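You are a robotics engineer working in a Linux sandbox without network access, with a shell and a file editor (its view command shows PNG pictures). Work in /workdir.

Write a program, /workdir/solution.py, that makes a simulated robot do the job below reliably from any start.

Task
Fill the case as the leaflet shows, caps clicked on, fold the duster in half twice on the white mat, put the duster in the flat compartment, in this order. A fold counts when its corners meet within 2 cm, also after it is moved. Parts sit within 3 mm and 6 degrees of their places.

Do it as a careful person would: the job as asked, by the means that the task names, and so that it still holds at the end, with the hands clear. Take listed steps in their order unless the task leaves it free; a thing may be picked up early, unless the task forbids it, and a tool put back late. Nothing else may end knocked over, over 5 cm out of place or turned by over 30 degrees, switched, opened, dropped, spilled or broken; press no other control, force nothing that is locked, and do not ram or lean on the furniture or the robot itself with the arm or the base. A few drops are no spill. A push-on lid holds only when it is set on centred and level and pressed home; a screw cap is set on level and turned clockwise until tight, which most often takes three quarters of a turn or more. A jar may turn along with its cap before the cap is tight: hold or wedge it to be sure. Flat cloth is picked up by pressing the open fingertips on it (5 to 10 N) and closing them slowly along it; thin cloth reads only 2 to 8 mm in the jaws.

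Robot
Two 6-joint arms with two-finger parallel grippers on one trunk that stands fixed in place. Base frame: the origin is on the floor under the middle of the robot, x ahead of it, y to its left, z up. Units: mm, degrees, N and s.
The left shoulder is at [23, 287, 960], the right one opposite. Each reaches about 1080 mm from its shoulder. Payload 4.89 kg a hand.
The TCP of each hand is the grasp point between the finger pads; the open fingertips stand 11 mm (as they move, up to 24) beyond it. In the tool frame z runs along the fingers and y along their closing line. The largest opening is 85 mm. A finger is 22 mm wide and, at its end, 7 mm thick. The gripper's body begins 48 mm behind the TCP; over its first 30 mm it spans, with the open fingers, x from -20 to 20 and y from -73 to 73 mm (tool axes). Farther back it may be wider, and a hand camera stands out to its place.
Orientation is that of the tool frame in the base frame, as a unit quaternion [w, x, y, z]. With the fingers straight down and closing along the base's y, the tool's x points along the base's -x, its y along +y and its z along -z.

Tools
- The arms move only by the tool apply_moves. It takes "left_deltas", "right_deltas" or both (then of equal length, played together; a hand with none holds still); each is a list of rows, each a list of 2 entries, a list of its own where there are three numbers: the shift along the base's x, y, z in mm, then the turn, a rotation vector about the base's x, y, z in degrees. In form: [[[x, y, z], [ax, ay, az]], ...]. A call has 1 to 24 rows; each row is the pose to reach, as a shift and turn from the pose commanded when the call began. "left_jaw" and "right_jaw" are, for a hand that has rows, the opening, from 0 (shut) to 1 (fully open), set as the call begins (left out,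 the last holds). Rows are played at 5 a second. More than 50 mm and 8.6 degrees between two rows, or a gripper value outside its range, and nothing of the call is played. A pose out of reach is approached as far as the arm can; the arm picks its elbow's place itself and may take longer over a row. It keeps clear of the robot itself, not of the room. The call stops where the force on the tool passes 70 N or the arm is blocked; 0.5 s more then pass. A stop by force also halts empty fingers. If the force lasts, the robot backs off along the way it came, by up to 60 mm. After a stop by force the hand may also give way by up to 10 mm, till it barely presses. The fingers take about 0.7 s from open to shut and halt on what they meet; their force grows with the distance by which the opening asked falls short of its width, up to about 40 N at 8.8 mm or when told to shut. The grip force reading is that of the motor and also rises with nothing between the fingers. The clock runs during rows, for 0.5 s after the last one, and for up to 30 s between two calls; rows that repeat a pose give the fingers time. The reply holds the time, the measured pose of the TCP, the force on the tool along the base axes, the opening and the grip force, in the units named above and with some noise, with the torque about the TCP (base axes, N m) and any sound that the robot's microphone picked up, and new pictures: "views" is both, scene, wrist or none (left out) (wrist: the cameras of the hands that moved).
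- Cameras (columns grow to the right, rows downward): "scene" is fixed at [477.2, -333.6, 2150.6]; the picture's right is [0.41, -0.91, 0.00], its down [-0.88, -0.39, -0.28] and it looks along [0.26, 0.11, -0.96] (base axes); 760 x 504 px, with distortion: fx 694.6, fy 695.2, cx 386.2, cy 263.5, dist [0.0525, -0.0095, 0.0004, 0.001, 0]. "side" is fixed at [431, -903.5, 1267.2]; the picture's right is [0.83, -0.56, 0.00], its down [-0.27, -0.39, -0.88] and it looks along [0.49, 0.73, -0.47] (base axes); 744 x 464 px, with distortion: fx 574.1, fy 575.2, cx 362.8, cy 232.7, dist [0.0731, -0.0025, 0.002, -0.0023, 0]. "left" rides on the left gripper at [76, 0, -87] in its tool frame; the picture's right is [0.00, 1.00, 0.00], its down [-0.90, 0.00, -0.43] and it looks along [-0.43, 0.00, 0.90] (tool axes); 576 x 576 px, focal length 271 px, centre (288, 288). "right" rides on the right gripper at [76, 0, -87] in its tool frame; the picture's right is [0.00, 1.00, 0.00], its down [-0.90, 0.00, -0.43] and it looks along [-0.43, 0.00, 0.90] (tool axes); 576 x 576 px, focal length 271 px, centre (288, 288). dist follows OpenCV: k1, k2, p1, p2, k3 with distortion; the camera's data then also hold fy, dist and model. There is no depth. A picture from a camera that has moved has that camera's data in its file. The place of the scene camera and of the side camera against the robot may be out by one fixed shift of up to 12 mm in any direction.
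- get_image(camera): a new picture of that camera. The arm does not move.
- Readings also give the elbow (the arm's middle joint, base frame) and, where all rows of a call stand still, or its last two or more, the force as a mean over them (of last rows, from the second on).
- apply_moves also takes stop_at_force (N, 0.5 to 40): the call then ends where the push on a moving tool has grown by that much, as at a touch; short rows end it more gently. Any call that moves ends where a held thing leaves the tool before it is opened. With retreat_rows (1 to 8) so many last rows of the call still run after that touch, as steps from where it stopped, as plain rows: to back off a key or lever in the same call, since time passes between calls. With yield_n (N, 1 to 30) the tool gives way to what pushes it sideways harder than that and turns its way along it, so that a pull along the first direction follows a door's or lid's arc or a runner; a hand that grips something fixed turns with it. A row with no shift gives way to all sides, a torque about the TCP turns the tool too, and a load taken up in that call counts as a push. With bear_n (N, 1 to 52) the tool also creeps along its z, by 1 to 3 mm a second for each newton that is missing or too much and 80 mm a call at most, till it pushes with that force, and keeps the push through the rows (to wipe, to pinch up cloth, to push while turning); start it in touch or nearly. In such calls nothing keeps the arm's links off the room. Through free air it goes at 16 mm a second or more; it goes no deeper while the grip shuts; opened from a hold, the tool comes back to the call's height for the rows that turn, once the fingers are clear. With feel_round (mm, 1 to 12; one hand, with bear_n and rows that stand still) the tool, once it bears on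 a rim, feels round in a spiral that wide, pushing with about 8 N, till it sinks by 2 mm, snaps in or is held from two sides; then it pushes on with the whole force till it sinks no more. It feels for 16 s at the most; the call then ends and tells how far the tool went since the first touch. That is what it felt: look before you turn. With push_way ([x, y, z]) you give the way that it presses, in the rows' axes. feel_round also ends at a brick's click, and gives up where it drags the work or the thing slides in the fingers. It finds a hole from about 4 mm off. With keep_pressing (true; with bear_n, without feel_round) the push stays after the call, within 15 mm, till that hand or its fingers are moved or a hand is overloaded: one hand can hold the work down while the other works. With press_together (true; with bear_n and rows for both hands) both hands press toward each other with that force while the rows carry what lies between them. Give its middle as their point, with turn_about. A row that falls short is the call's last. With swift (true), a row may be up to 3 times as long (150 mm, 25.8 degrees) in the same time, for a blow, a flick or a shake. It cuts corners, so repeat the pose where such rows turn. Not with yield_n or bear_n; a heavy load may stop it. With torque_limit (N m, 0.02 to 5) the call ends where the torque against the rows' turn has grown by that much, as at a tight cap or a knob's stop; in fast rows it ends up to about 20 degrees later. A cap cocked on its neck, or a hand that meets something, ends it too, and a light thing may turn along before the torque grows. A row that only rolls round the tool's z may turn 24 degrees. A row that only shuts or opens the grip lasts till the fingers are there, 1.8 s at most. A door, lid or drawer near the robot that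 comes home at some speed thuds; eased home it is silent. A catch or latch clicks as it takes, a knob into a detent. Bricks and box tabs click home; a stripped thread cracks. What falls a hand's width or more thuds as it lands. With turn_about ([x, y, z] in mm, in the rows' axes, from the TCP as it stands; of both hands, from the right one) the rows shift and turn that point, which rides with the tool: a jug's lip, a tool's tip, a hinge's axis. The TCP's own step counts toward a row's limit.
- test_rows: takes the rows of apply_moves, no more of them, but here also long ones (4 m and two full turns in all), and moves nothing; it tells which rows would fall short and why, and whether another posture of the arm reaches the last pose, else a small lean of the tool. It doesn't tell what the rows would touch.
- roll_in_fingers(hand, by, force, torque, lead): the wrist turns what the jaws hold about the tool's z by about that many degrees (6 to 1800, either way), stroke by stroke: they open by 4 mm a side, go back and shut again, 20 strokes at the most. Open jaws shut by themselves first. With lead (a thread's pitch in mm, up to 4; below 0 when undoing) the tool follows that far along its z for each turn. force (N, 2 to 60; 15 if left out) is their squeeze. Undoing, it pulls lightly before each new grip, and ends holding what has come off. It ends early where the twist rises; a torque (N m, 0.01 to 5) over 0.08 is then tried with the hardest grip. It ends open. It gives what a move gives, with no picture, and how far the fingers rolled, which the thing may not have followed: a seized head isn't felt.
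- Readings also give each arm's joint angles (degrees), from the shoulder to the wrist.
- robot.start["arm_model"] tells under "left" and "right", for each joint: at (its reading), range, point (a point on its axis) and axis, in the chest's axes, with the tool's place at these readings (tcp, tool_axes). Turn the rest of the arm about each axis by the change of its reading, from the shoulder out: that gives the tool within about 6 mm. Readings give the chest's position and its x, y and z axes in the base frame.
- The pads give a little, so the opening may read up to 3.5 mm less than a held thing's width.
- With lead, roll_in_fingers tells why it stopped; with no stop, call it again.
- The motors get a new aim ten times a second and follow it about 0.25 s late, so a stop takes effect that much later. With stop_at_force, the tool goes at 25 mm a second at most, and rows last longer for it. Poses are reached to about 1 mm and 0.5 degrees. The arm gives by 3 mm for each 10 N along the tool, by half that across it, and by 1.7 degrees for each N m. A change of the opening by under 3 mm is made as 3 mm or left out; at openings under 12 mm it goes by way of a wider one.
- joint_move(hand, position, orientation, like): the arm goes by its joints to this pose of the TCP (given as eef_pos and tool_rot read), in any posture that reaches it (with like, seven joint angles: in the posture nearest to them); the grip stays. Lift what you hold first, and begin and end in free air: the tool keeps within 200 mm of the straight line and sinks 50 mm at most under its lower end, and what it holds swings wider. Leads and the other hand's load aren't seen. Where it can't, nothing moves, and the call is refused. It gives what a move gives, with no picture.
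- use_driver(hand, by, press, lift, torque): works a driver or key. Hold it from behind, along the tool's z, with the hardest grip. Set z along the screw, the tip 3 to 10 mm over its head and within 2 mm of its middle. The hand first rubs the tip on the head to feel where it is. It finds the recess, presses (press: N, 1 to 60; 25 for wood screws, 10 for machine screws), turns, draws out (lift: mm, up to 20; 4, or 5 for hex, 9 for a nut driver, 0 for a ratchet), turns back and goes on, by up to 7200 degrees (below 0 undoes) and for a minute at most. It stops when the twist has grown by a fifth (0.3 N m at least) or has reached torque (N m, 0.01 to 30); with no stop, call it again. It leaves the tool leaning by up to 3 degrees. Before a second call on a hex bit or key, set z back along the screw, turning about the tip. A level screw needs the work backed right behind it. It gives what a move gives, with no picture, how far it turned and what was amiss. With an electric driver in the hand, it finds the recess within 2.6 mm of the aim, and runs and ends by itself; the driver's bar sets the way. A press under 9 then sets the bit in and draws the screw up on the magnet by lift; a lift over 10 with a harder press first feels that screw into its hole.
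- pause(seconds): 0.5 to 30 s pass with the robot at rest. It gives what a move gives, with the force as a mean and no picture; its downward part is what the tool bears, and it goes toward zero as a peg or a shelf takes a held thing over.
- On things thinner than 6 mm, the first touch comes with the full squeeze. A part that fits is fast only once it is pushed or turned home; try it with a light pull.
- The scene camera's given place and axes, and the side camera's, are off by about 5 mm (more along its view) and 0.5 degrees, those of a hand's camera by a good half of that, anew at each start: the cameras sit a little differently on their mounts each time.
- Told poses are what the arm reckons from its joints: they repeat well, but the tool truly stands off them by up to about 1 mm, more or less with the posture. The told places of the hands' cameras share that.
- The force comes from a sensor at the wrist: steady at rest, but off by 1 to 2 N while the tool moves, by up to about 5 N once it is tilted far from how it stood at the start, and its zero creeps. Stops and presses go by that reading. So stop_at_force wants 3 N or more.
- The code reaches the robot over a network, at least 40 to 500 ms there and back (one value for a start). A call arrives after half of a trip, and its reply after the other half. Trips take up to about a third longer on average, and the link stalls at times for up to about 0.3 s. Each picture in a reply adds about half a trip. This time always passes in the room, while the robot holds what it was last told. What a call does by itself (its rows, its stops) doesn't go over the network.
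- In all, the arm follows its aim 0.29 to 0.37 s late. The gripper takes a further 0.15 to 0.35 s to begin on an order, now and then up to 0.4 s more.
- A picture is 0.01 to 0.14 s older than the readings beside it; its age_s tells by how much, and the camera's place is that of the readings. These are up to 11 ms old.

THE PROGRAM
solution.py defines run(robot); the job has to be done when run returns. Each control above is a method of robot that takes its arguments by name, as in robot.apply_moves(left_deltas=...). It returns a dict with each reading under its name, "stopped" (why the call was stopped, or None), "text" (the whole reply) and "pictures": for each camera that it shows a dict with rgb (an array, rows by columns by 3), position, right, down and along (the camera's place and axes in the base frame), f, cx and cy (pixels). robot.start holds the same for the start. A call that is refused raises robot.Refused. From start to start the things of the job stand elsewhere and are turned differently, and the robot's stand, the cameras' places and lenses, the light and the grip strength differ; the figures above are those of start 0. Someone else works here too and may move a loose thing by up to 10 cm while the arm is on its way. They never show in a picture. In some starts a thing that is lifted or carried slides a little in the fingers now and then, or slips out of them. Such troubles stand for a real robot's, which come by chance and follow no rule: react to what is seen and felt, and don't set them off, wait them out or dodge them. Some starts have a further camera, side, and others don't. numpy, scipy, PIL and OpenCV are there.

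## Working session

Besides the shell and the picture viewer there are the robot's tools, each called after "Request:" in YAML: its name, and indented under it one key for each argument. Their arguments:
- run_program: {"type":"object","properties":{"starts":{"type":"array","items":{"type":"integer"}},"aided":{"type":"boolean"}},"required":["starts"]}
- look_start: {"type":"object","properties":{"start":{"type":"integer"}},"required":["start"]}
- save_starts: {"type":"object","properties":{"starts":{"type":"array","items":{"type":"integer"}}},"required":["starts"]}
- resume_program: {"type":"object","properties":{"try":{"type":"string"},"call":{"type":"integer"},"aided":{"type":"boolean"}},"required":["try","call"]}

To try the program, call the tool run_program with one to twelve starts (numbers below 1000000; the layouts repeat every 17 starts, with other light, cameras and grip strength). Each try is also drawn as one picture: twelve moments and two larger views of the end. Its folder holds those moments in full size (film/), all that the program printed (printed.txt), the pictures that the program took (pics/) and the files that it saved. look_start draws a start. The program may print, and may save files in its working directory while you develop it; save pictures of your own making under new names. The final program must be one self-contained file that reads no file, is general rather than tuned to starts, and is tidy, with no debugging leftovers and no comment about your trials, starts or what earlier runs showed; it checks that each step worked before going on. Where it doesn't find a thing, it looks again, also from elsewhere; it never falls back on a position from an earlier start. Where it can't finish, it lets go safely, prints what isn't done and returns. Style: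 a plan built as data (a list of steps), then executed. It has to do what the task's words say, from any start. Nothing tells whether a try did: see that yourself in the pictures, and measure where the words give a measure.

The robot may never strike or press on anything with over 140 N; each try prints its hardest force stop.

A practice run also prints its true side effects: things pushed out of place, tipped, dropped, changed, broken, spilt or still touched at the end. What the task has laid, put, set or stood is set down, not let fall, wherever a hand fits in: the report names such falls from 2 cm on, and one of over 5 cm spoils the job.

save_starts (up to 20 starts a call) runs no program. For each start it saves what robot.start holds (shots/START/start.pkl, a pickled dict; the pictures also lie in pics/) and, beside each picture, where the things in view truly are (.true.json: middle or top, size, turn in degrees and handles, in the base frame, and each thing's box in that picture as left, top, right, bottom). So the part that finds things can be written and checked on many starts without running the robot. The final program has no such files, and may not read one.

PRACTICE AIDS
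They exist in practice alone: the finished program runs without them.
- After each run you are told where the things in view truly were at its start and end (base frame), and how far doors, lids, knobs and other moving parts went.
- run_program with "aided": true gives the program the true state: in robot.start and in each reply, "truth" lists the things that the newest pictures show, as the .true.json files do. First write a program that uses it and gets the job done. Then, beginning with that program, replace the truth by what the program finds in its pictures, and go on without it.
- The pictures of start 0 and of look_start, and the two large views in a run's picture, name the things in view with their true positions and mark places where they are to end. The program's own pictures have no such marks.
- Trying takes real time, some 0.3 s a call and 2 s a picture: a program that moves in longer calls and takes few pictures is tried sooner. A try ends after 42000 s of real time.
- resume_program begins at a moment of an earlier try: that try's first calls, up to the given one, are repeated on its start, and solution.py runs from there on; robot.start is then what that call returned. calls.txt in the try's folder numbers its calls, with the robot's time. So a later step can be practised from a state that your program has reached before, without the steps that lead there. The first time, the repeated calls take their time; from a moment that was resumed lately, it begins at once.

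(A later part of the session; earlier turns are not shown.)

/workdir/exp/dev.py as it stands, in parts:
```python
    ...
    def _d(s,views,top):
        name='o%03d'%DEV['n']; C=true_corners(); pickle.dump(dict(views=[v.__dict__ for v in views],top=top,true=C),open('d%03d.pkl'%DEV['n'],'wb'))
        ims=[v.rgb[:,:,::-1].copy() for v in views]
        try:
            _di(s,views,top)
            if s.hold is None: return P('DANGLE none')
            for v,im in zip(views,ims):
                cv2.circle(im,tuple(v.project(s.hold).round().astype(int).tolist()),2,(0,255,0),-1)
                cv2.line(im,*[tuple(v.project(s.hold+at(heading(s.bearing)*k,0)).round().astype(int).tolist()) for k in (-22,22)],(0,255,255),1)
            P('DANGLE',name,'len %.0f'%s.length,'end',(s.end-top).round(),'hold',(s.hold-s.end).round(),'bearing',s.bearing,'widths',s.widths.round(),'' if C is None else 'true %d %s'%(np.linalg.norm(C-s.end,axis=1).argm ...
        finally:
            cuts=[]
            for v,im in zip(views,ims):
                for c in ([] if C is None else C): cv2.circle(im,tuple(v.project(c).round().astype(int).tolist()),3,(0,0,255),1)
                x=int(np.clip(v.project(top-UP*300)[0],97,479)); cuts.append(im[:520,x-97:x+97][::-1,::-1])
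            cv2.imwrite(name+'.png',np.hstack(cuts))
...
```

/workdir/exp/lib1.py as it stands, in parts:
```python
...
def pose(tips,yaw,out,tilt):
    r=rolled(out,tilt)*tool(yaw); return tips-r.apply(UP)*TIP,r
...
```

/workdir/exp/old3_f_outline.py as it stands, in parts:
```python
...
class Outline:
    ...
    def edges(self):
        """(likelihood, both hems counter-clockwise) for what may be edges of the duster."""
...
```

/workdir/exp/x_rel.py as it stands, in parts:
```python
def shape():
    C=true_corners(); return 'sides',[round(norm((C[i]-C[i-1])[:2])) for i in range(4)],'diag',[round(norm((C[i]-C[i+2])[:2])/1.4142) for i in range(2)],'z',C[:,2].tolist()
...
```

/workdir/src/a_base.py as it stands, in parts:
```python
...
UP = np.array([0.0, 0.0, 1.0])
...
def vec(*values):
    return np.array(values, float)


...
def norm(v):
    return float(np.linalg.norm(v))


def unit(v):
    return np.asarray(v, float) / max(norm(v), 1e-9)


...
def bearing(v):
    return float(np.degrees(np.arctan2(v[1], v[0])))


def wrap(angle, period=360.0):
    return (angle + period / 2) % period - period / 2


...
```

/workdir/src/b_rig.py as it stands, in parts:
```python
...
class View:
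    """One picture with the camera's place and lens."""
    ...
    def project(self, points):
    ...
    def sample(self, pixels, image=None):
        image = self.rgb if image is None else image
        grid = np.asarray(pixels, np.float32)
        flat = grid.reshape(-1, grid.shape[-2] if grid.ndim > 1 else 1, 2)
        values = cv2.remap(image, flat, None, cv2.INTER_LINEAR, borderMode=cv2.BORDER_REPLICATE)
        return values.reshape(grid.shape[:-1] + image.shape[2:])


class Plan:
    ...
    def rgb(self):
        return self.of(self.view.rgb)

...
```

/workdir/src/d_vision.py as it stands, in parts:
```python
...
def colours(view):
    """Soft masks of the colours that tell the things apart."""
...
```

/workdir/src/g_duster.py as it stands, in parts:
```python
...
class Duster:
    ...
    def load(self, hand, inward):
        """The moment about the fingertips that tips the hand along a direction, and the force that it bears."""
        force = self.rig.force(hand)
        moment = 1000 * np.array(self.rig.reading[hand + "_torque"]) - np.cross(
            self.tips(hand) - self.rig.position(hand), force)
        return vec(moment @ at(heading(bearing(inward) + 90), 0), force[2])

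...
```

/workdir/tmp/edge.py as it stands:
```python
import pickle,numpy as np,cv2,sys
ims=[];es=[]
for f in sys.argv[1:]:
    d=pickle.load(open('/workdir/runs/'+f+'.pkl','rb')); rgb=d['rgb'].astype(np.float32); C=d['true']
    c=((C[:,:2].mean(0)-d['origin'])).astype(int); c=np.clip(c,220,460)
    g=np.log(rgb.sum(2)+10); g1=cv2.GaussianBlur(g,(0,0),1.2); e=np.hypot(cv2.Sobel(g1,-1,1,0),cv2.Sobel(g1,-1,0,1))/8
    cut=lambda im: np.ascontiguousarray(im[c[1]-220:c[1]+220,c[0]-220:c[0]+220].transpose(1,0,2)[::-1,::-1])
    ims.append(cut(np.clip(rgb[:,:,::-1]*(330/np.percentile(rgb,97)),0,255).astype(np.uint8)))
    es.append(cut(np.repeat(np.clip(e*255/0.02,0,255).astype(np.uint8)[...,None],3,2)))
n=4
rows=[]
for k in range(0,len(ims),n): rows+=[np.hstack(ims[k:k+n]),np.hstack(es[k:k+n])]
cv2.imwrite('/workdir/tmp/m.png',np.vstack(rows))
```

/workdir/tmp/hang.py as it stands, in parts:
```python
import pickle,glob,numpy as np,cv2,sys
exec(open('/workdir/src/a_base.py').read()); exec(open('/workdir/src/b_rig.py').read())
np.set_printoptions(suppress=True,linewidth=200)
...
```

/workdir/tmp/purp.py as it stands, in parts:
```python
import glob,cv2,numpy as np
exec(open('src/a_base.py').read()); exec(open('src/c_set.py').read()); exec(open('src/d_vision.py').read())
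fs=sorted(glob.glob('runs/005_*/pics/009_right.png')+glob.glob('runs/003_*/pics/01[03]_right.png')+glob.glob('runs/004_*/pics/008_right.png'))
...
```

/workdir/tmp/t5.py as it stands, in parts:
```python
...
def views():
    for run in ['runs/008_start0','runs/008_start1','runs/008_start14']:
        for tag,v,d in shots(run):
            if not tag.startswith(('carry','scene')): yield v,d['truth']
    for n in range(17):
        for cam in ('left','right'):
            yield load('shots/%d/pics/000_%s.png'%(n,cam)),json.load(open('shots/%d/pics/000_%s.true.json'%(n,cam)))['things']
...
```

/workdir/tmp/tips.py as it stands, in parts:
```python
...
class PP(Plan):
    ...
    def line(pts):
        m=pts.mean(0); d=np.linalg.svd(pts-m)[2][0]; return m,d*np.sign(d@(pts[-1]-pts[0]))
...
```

View /workdir/tmp/m.png

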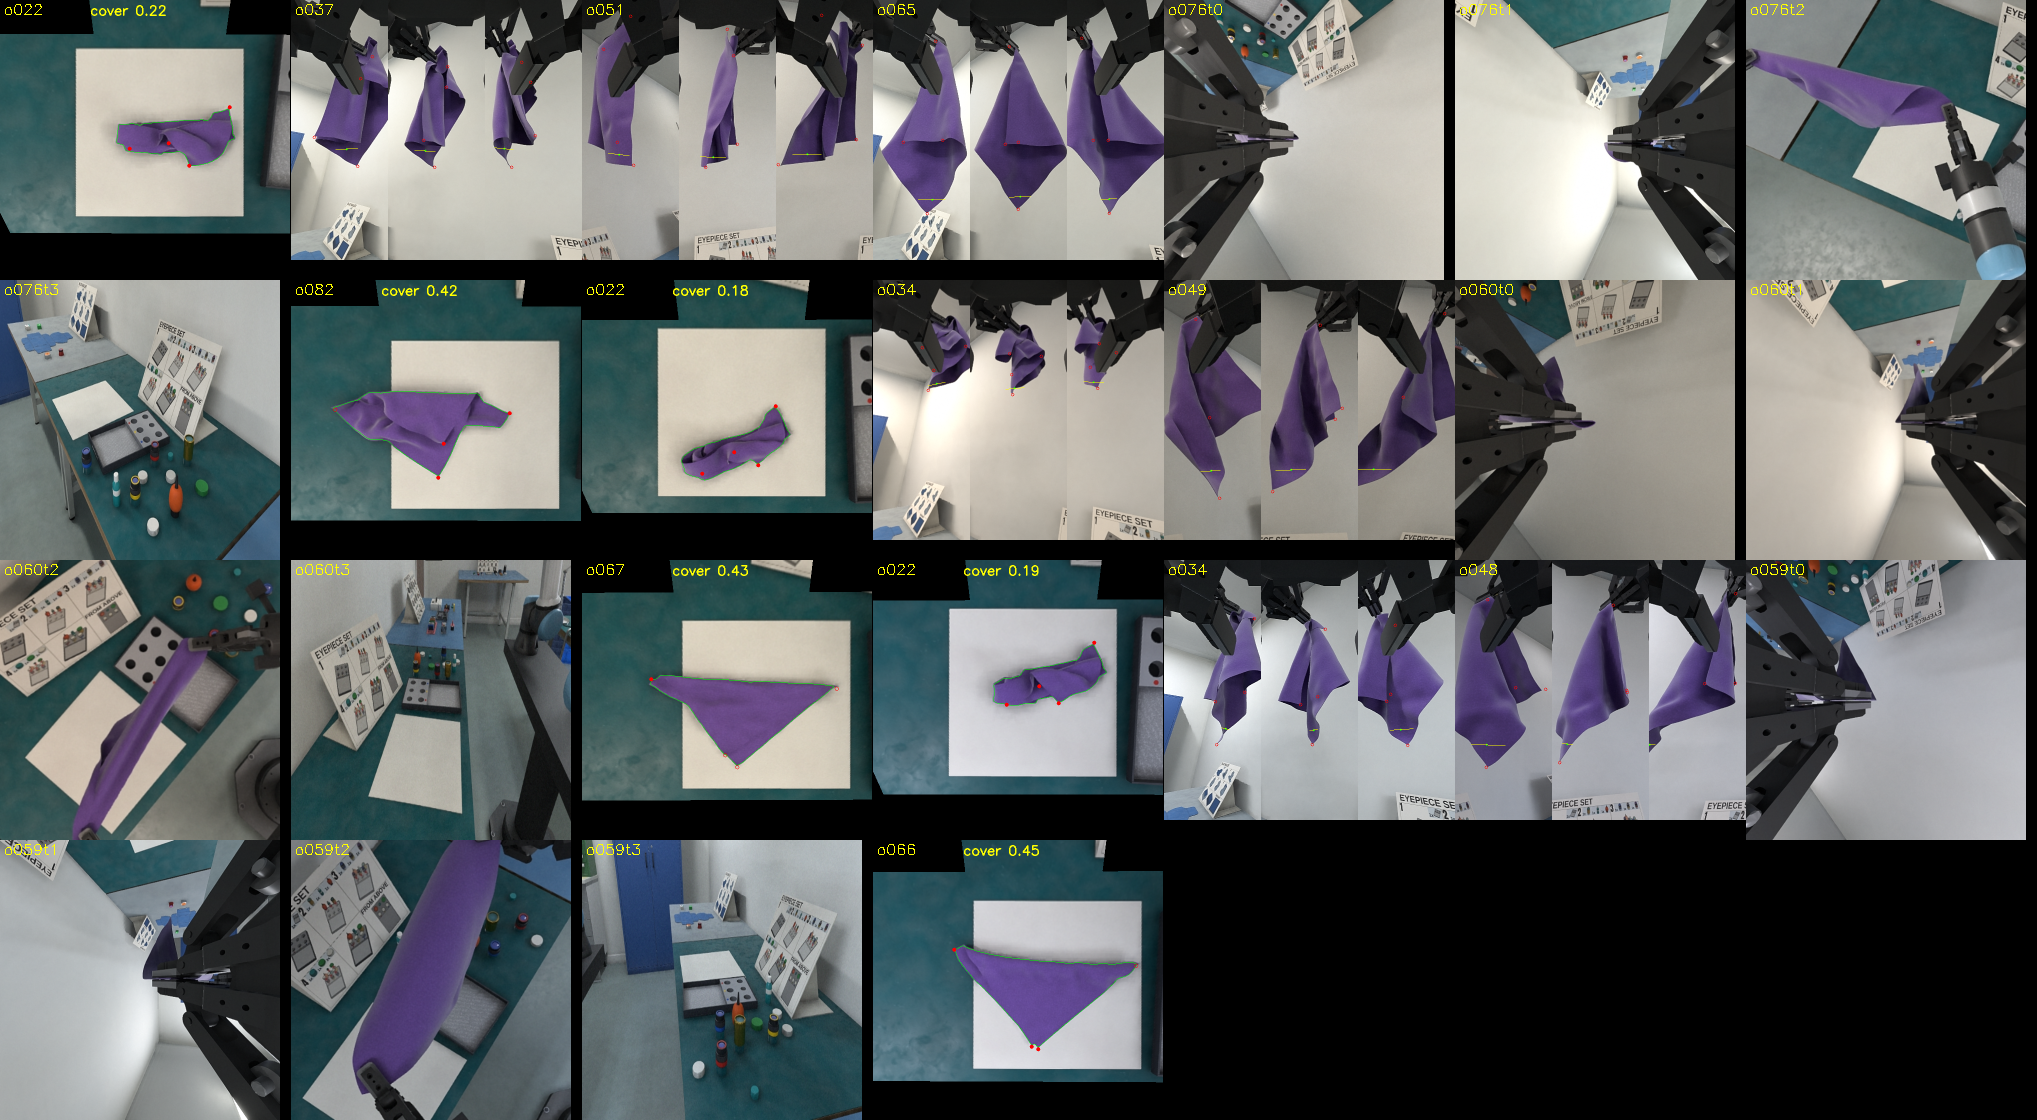

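```bash
cd /workdir; cat > tmp/dang.py <<'E'
import pickle,glob,numpy as np,cv2,sys
exec(open('/workdir/src/a_base.py').read()); exec(open('/workdir/src/b_rig.py').read())
np.set_printoptions(suppress=True,linewidth=200)
ims=[]
for f in [g for a in sys.argv[1:] for g in sorted(glob.glob('/workdir/runs/%s.pkl'%a))]:
    d=pickle.load(open(f,'rb')); C=d['true']; top=d['top']
    r=np.linalg.norm(C-top,axis=1); a=r.argmin()
    rel=[(C[(a+k)%4]-top) for k in range(4)]
    print(f[14:],'A',rel[0].round(),'B',rel[1].round(),'D',rel[3].round(),'C',rel[2].round())
    cuts=[]
    for vd in d['views']:
        v=View.__new__(View); v.__dict__=vd; im=v.rgb[:,:,::-1].copy()
        im=np.clip(im*(290/np.percentile(im,97)),0,255).astype(np.uint8)
        for k,col in ((1,(0,0,255)),(3,(0,255,0))): cv2.circle(im,tuple(v.project(C[(a+k)%4]).round().astype(int).tolist()),4,col,1)
        x=int(np.clip(v.project((top+C[C[:,2].argmin()])/2)[0],110,466)); cuts.append(np.ascontiguousarray(im[70:480,x-110:x+110][::-1,::-1]))
    im=np.hstack(cuts[:3]); cv2.putText(im,f[14:],(5,400),0,0.6,(0,0,255),2); ims.append(im)
while len(ims)%3: ims.append(ims[0]*0)
cv2.imwrite('/workdir/tmp/m.png',np.vstack([np.hstack(ims[i:i+3]) for i in range(0,len(ims),3)]))
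E
python3 tmp/dang.py '052*/d0[456]*'; cp tmp/m.png tmp/m1.png; python3 tmp/edge.py 052_start14/o066 052_start1/o067 052_start0/o082 052_start14/o022; python3 - <<'E'
import cv2,numpy as np
a=cv2.imread('/workdir/tmp/m1.png'); b=cv2.imread('/workdir/tmp/m.png')[:440]
b=cv2.resize(b,(a.shape[1],int(440*a.shape[1]/b.shape[1]))); cv2.imwrite('/workdir/tmp/m.png',np.vstack([a,b]))
E
grep -E "wheel|catch|tauten|lay_tri|let_go" runs/052_start14/log.txt | sed -e 's/ r=[0-9]*//' -e 's/  */ /g' | cut -c1-220 | tail -16
```

```text
052_start0/d051.pkl A [ 20. -28.  25.] B [  39.  -38. -234.] D [-84.  30. -39.] C [ -39.   47. -291.]
052_start0/d065.pkl A [-22.  12.  12.] B [ -36.    2. -255.] D [  41.   27. -232.] C [  29.   20. -359.]
052_start1/d049.pkl A [-14. -28.  17.] B [  40.  -76. -218.] D [ -89.  -20. -242.] C [ -39.   56. -338.]
052_start14/d048.pkl A [-16. -30.  18.] B [ -67.  -22. -243.] D [ -12.  -52. -218.] C [ -13.   62. -337.]
#38 t=72 hang_by_diagonal/catch r[ 723.4 148. 1203.4] F[ 4 1 -3] g1.5/37 [[707,169,1256],[723,148,1185],[757,161,1283],[737,123,1447]] 0.14 z1492 
 >> catch (True, 'R1.5/37', [15.0, 0.0, -11.0])
#39 t=77 wheel/carry l[ 689.7 191.7 1281.5] F[-1 -4 -2] g1.5/37 r[ 701.6 111.5 1536.9] F[ 3 -1 -2] g1.5/36 [[683,90,1314],[704,96,1548],[645,145,1292],[721,140,1295]] 0.12 z1548 
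#49 t=94 hang_by_diagonal/catch l[ 633. 162. 1186.3] F[-1 -4 -3] g70.0/0 [[708,75,1312],[704,96,1548],[654,107,1287],[707,189,1193]] 0.16 z1548 
#50 t=96 hang_by_diagonal/catch l[ 697.6 178.4 1209.6] F[-1 -3 -3] g70.0/0 [[707,75,1312],[704,96,1548],[652,107,1287],[707,189,1193]] 0.16 z1548 
#51 t=98 hang_by_diagonal/catch l[ 697.4 178.3 1209.7] F[-1 -4 -3] g24.5/0 [[707,75,1312],[704,96,1548],[653,107,1287],[707,189,1193]] 0.16 z1548 
#52 t=100 hang_by_diagonal/catch l[ 697.4 178.3 1209.7] F[-1 -3 -3] g1.5/37 [[708,74,1312],[704,96,1548],[654,105,1287],[709,182,1193]] 0.16 z1548 
 >> catch (True, 'L1.5/37', [20.0, 1.0, 3.0])
#53 t=103 wheel/carry l[ 665.7 315.1 1381.6] F[-1 -2 0] g1.5/37 r[ 724.2 -11.1 1381.1] F[ 3 0 -2] g1.5/37 [[715,153,1210],[728,-30,1381],[626,149,1207],[675,334,1382]] 0.44 z1384 
#54 t=107 _t/tauten l[ 662.2 338.2 1380.8] F[ 0 -5 0] g1.5/37 r[ 728.8 -34.4 1381. ] F[ 3 2 -2] g1.5/36 [[754,157,1243],[732,-52,1381],[663,151,1226],[670,357,1381]] 0.49 z1386 
#55 t=108 _t/tauten l[ 662.8 335.5 1380.8] F[-1 -3 -1] g1.5/37 r[ 728.2 -31.7 1380.8] F[ 3 1 -2] g1.5/37 [[745,155,1238],[731,-50,1381],[672,153,1220],[670,354,1381]] 0.45 z1383 
===== lay_triangle []
#60 t=113 lay_triangle/carry l[598.8 537.7 966.3] F[ 0 -1 2] g1.5/37 r[599.7 171.2 966.7] F[1 0 0] g1.5/37 [[606,349,785],[597,154,971],[561,363,819],[603,555,959]] 0.31 z980 
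#61 t=117 lay_triangle/carry l[810.8 533.7 784. ] F[-1 -1 1] g1.5/37 r[806.8 174.7 782.6] F[0 1 0] g1.5/37 [[661,348,743],[806,158,789],[666,364,743],[811,552,779]] 0.39 z798 
#62 t=120 unroll/let_go l[810.9 533.6 784. ] F[0 1 0] g29.5/0 r[807.3 173.8 782.6] F[0 0 0] g30.5/0 [[662,339,743],[804,151,781],[666,352,743],[861,507,742]] 0.45 z791 
#63 t=121 unroll/let_go l[810.4 533.4 843.5] F[0 0 0] g29.5/0 r[807.2 174.1 841.9] F[1 0 0] g30.5/0 [[662,339,743],[829,143,762],[667,352,743],[861,507,742]] 0.46 z770 
```

View /workdir/tmp/m.png

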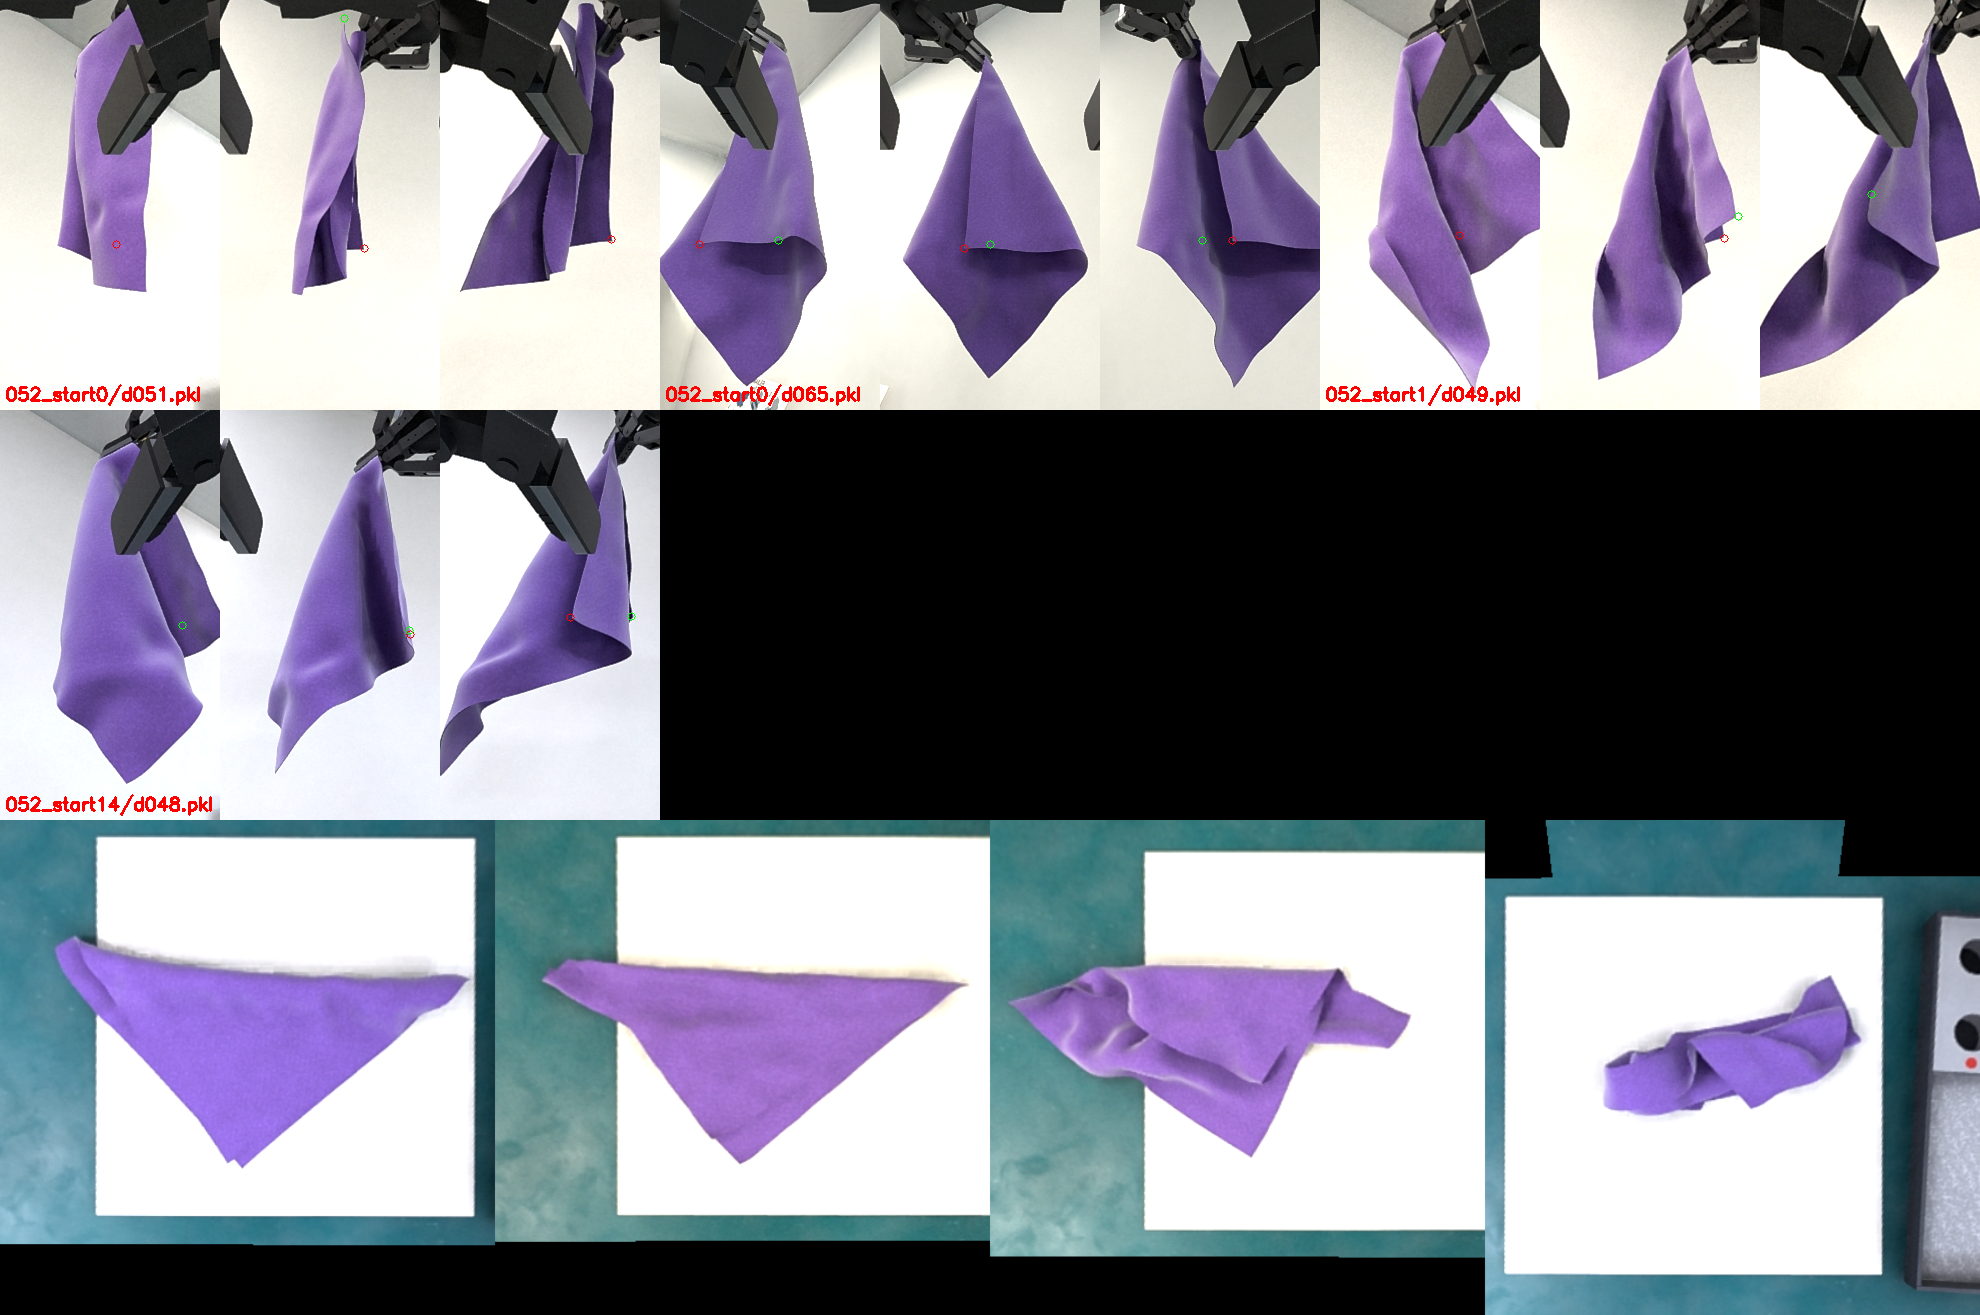

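```bash
cd /workdir; sed -n 1,40p src/d_vision.py; cat > tmp/wedge.py <<'E'
import pickle,glob,numpy as np,cv2,sys,time
for f in ('a_base','b_rig','c_set','d_vision','f_outline'): exec(open('/workdir/src/%s.py'%f).read())
np.set_printoptions(suppress=True,linewidth=200)
exec(open('/workdir/tmp/newd.py').read())
ims=[];seen=[]
for f in [g for a in sys.argv[1:] for g in sorted(glob.glob('/workdir/runs/%s.pkl'%a))]:
    d=pickle.load(open(f,'rb')); C=d['true']; top=d['top']; views=[]
    for vd in d['views']:
        v=View.__new__(View); v.__dict__=vd; views.append(v)
    if C is None or any(np.abs(C-c).max()<6 for c in seen): continue
    seen.append(C); t=time.time(); D=Dangle(views,top)
    if D.hold is None: print(f[14:],'none'); continue
    k=np.linalg.norm(C-D.end,axis=1).argmin()
    print(f[14:],'len %.0f'%norm(D.end-top),'off',(D.end-top)[:2].round(),'err',(C[k]-D.end).round(),'bis',D.bisector.round(2),'bearing %.0f'%D.bearing,'misfit %.1f'%D.misfit,'t %.1f'%(time.time()-t))
    cuts=[]
    for v in views:
        im=v.rgb[:,:,::-1].copy(); im=np.clip(im*(290/np.percentile(im,97)),0,255).astype(np.uint8)
        im=cv2.resize(im,None,fx=2,fy=2); p=lambda x: tuple((v.project(x)*2+.5).round().astype(int).tolist())
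        for e,col in zip(D.edges,((0,255,0),(0,255,255))): cv2.line(im,p(D.end),p(D.end+e*36),col,1)
        cv2.circle(im,p(C[k]),4,(0,0,255),1); cv2.circle(im,p(D.hold),2,(255,255,255),-1)
        x,y=np.clip(p(D.hold),85,1152-85); cuts.append(np.ascontiguousarray(im[y-85:y+85,x-80:x+80][::-1,::-1]))
    im=np.hstack(cuts[:3]); cv2.putText(im,f[14:-4],(5,165),0,0.45,(0,0,255),1); im[:,-2:]=0; ims.append(im)
while len(ims)%4: ims.append(ims[0]*0)
cv2.imwrite('/workdir/tmp/m.png',np.vstack([np.hstack(ims[i:i+4]) for i in range(0,len(ims),4)]))
E
cat > tmp/newd.py <<'E'
class Dangle:
    """The lowest corner of the hanging duster, from pictures taken on several sides of it."""

    def __init__(self, views, top):
        self.views, self.maps, self.hold = views, [], None
        points = top + np.mgrid[-130:131:3, -130:131:3, -410:-90:3].reshape(3, -1).T
        for view in views:
            mask = ((colours(view)["purple"] > 0.4) * view.free).astype(np.uint8)
            outside, inside = (cv2.distanceTransform(side, cv2.DIST_L2, 5) for side in (1 - mask, mask))
            self.maps.append(outside - inside)
            column, row = np.clip(view.project(points).round().astype(int), 0, len(mask) - 1).T
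            points = points[outside[row, column] < 4.5]
        if len(points) < 200:
            return
        end = points[points[:, 2] < np.sort(points[:, 2])[3] + 5].mean(0) + UP * 3
        starts = [vec(*end, spin, x, y) for spin in range(0, 180, 15) for x in (-30, 0, 30) for y in (-30, 0, 30)]
        starts.sort(key=lambda start: norm(self.errors(start)))
        fits = [least_squares(self.errors, start, x_scale=(1, 1, 1, 3, 3, 3), diff_step=None, max_nfev=25, jac=self.jac)
                for start in starts[:8]]
        best = min(fits, key=lambda fit: fit.cost)
        self.end, self.edges = best.x[:3], self.wedge(best.x)
        self.bisector = unit(self.edges.sum(0))
        self.hold = self.end + self.bisector * 18
        self.bearing = wrap(bearing(np.cross(*self.edges)) + 90, 180)
        self.misfit = np.sqrt(np.mean(best.fun ** 2))

    def jac(self, pose):
        steps = np.diag([1, 1, 1, 3, 3, 3.])
        return np.column_stack([(self.errors(pose + step) - self.errors(pose - step)) / (2 * step.sum()) for step in steps])

    @staticmethod
    def wedge(pose):
        return Rotation.from_euler("zxy", pose[3:], degrees=True).apply([[0.68, 0, 0.73], [-0.68, 0, 0.73]])

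    def errors(self, pose):
        """Pixels by which the corner's edges stand outside the silhouettes or, counting less, inside them."""
        points = pose[:3] + (np.arange(0, 37, 6)[:, None, None] * self.wedge(pose)).reshape(-1, 3)
        errors = np.concatenate([view.sample(view.project(points), image) for view, image in zip(self.views, self.maps)])
        return np.concatenate([np.where(errors > 0, errors, 4 * np.tanh(errors / 4)), pose[4:] / 15])
E
python3 tmp/wedge.py '047*/d*' '048_start0/d*' '050*/d*' '052*/d*' 2>&1 | cut -c1-150
```

```text
# ---------------------------------------------------------------- finding things

def colours(view):
    """Soft masks of the colours that tell the things apart."""
    blurred = cv2.GaussianBlur(view.rgb.astype(np.float32) / 255, (0, 0), 0.5)
    hue, sat, value = np.moveaxis(cv2.cvtColor(blurred, cv2.COLOR_RGB2HSV), -1, 0)

    def hued(middle, half, least):
        return (ramp(np.abs(wrap(hue - middle)), half + 5, half) * ramp(sat, least - 0.1, least)
                * ramp(value, 0.08, 0.16))

    teal = hued(182, 16, 0.3)
    table = cv2.blur(teal * value, (121, 121)) / (cv2.blur(teal, (121, 121)) + 1e-3) + 1e-3
    light = ramp(value / table, 1.12, 1.35)
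    grey = ramp(sat, 0.28, 0.16)
    return {"red": hued(351, 16, 0.3), "orange": hued(18, 6, 0.55), "yellow": hued(48, 14, 0.3),
            "green": hued(131, 16, 0.35), "blue": hued(223, 12, 0.35), "lens": hued(233, 11, 0.25),
            "teal": teal * light, "table": teal * (1 - light), "grey": grey,
            "white": grey * ramp(value, 0.35, 0.5), "dark": ramp(value, 0.45, 0.3) * ramp(sat, 0.55, 0.4),
            "purple": hued(278, 33, 0.22)}


def mask_of(masks, names):
    """The mask of any of the named colours, or after "not" of none of them."""
    mask = np.minimum(sum(masks[name] for name in names.split() if name != "not"), 1)
    return 1 - mask if names.startswith("not") else mask


def oblong_mean(plan, mask, inner, outer):
    """For each cell, the mean of a mask between two rectangles (half sizes in mm) round it."""
    sizes = [2 * np.round(np.broadcast_to(half, 2) / plan.scale).astype(int) + 1 for half in (inner, outer)]
    small, large = (cv2.boxFilter(plan.of(mask), -1, size.tolist(), normalize=False,
                                  borderType=cv2.BORDER_CONSTANT) for size in sizes)
    return (large - small) / (sizes[1].prod() - sizes[0].prod())


def find_mat(view, middle, half, scale):
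    """The middle of the white mat, or None."""
047_start3/d036.pkl len 286 off [-10. -21.] err [ 8. -3. -8.] bis [0.28 0.44 0.85] bearing -19 misfit 2.1 t 0.5
047_start3/d050.pkl len 334 off [57. 17.] err [-2. -3. -3.] bis [0.6  0.16 0.78] bearing -54 misfit 1.6 t 0.4
047_start9/d036.pkl len 244 off [-39. -22.] err [-3. 32.  7.] bis [0.28 0.52 0.81] bearing 43 misfit 2.3 t 0.4
047_start9/d050.pkl len 368 off [19. 68.] err [ 25.   2. -10.] bis [-0.11 -0.43  0.9 ] bearing -4 misfit 2.2 t 0.4
048_start0/d034.pkl len 262 off [49.  7.] err [-5. -5. -0.] bis [-0.48  0.06  0.87] bearing -29 misfit 1.4 t 0.3
048_start0/d049.pkl len 358 off [ 19. -19.] err [-5. -0.  0.] bis [-0.42 -0.11  0.9 ] bearing -65 misfit 1.7 t 0.3
048_start0/d101.pkl len 201 off [-10. -34.] err [ 2. -1. -1.] bis [0.1  0.28 0.95] bearing -13 misfit 1.8 t 0.4
048_start0/d116.pkl len 351 off [ 79. -22.] err [-9. 12. -9.] bis [-0.74  0.17  0.65] bearing -52 misfit 2.0 t 0.4
050_start1/d034.pkl len 147 off [38.  6.] err [-31.  11.  -5.] bis [0.22 0.51 0.83] bearing -67 misfit 1.3 t 0.4
050_start1/d049.pkl len 322 off [33. 44.] err [-2.  1. -2.] bis [-0.06 -0.53  0.85] bearing 52 misfit 0.8 t 0.3
050_start1/d127.pkl len 277 off [15. 24.] err [ -4.  -2. -19.] bis [-0.24 -0.11  0.96] bearing 10 misfit 2.2 t 0.3
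050_start1/d142.pkl len 347 off [-33.  15.] err [42. 21.  9.] bis [0.55 0.16 0.82] bearing 31 misfit 1.7 t 0.4
050_start1/d211.pkl len 242 off [30. 10.] err [-0.  1. -2.] bis [-0.13 -0.05  0.99] bearing -23 misfit 1.3 t 0.3
050_start1/d226.pkl len 347 off [13.  6.] err [ -8.   4. -10.] bis [ 0.15 -0.03  0.99] bearing -10 misfit 2.0 t 0.3
050_start14/d034.pkl len 287 off [ 7. -4.] err [-2. -2. -1.] bis [0.14 0.04 0.99] bearing 72 misfit 2.1 t 0.3
050_start14/d049.pkl len 345 off [74. 16.] err [-8.  0.  1.] bis [-0.48  0.14  0.87] bearing 81 misfit 1.4 t 0.3
050_start14/d091.pkl len 182 off [33. 12.] err [ 1. -0. -0.] bis [-0.37 -0.04  0.93] bearing 67 misfit 1.8 t 0.4
050_start14/d106.pkl len 270 off [11. 29.] err [-37.   1.  -8.] bis [ 0.8  -0.52  0.3 ] bearing 60 misfit 1.8 t 0.4
050_start14/d121.pkl len 342 off [24. 16.] err [ 2. -1. -0.] bis [0.18 0.13 0.97] bearing -35 misfit 1.6 t 0.3
050_start14/d177.pkl len 343 off [35. 21.] err [-1. -5. -4.] bis [-0.24 -0.27  0.93] bearing 86 misfit 1.8 t 0.3
050_start14/d192.pkl len 359 off [47. 21.] err [ 1. -3. -5.] bis [-0.28 -0.14  0.95] bearing -43 misfit 1.7 t 0.4
050_start3/d037.pkl len 295 off [31. -5.] err [1. 1. 1.] bis [-0.14  0.12  0.98] bearing 79 misfit 1.6 t 0.3
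050_start3/d052.pkl len 335 off [-15.  39.] err [ 19.  19. -20.] bis [ 0.24 -0.25  0.94] bearing 69 misfit 2.3 t 0.4
050_start3/d105.pkl len 175 off [-21.  27.] err [-4. -7. -7.] bis [ 0.7  -0.33  0.64] bearing -74 misfit 3.5 t 0.4
050_start3/d120.pkl len 358 off [ 41. -18.] err [-10.   8. -11.] bis [ 0.07 -0.61  0.79] bearing -17 misfit 2.0 t 0.4
050_start3/d175.pkl len 355 off [  3. -27.] err [-2. -1. -3.] bis [ 0.09 -0.16  0.98] bearing 29 misfit 1.7 t 0.3
050_start3/d190.pkl len 349 off [32. 37.] err [ 13.   3. -14.] bis [-0.21 -0.51  0.83] bearing -8 misfit 2.1 t 0.4
052_start0/d037.pkl len 249 off [ 8. 34.] err [ 27.  -8. -12.] bis [-0.16  0.59  0.79] bearing -0 misfit 2.1 t 0.3
052_start0/d051.pkl len 294 off [-20.  50.] err [-18.  -3.  -2.] bis [ 0.52 -0.3   0.8 ] bearing -26 misfit 1.9 t 0.4
052_start0/d065.pkl len 361 off [30. 20.] err [-0. -1.  0.] bis [-0.26 -0.34  0.91] bearing -39 misfit 1.3 t 0.3
052_start1/d034.pkl len 152 off [31.  5.] err [-33.  10.  18.] bis [0.19 0.97 0.18] bearing -85 misfit 1.9 t 0.4
052_start1/d049.pkl len 343 off [-35.  54.] err [-4.  2. -2.] bis [ 0.56 -0.4   0.72] bearing -71 misfit 1.7 t 0.3
052_start14/d034.pkl len 272 off [18. 18.] err [-15. -23. -16.] bis [ 0.12 -0.14  0.98] bearing 24 misfit 2.1 t 0.3
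052_start14/d048.pkl len 334 off [-5. 59.] err [-8.  3. -8.] bis [ 0.17 -0.34  0.93] bearing 29 misfit 2.2 t 0.4
```

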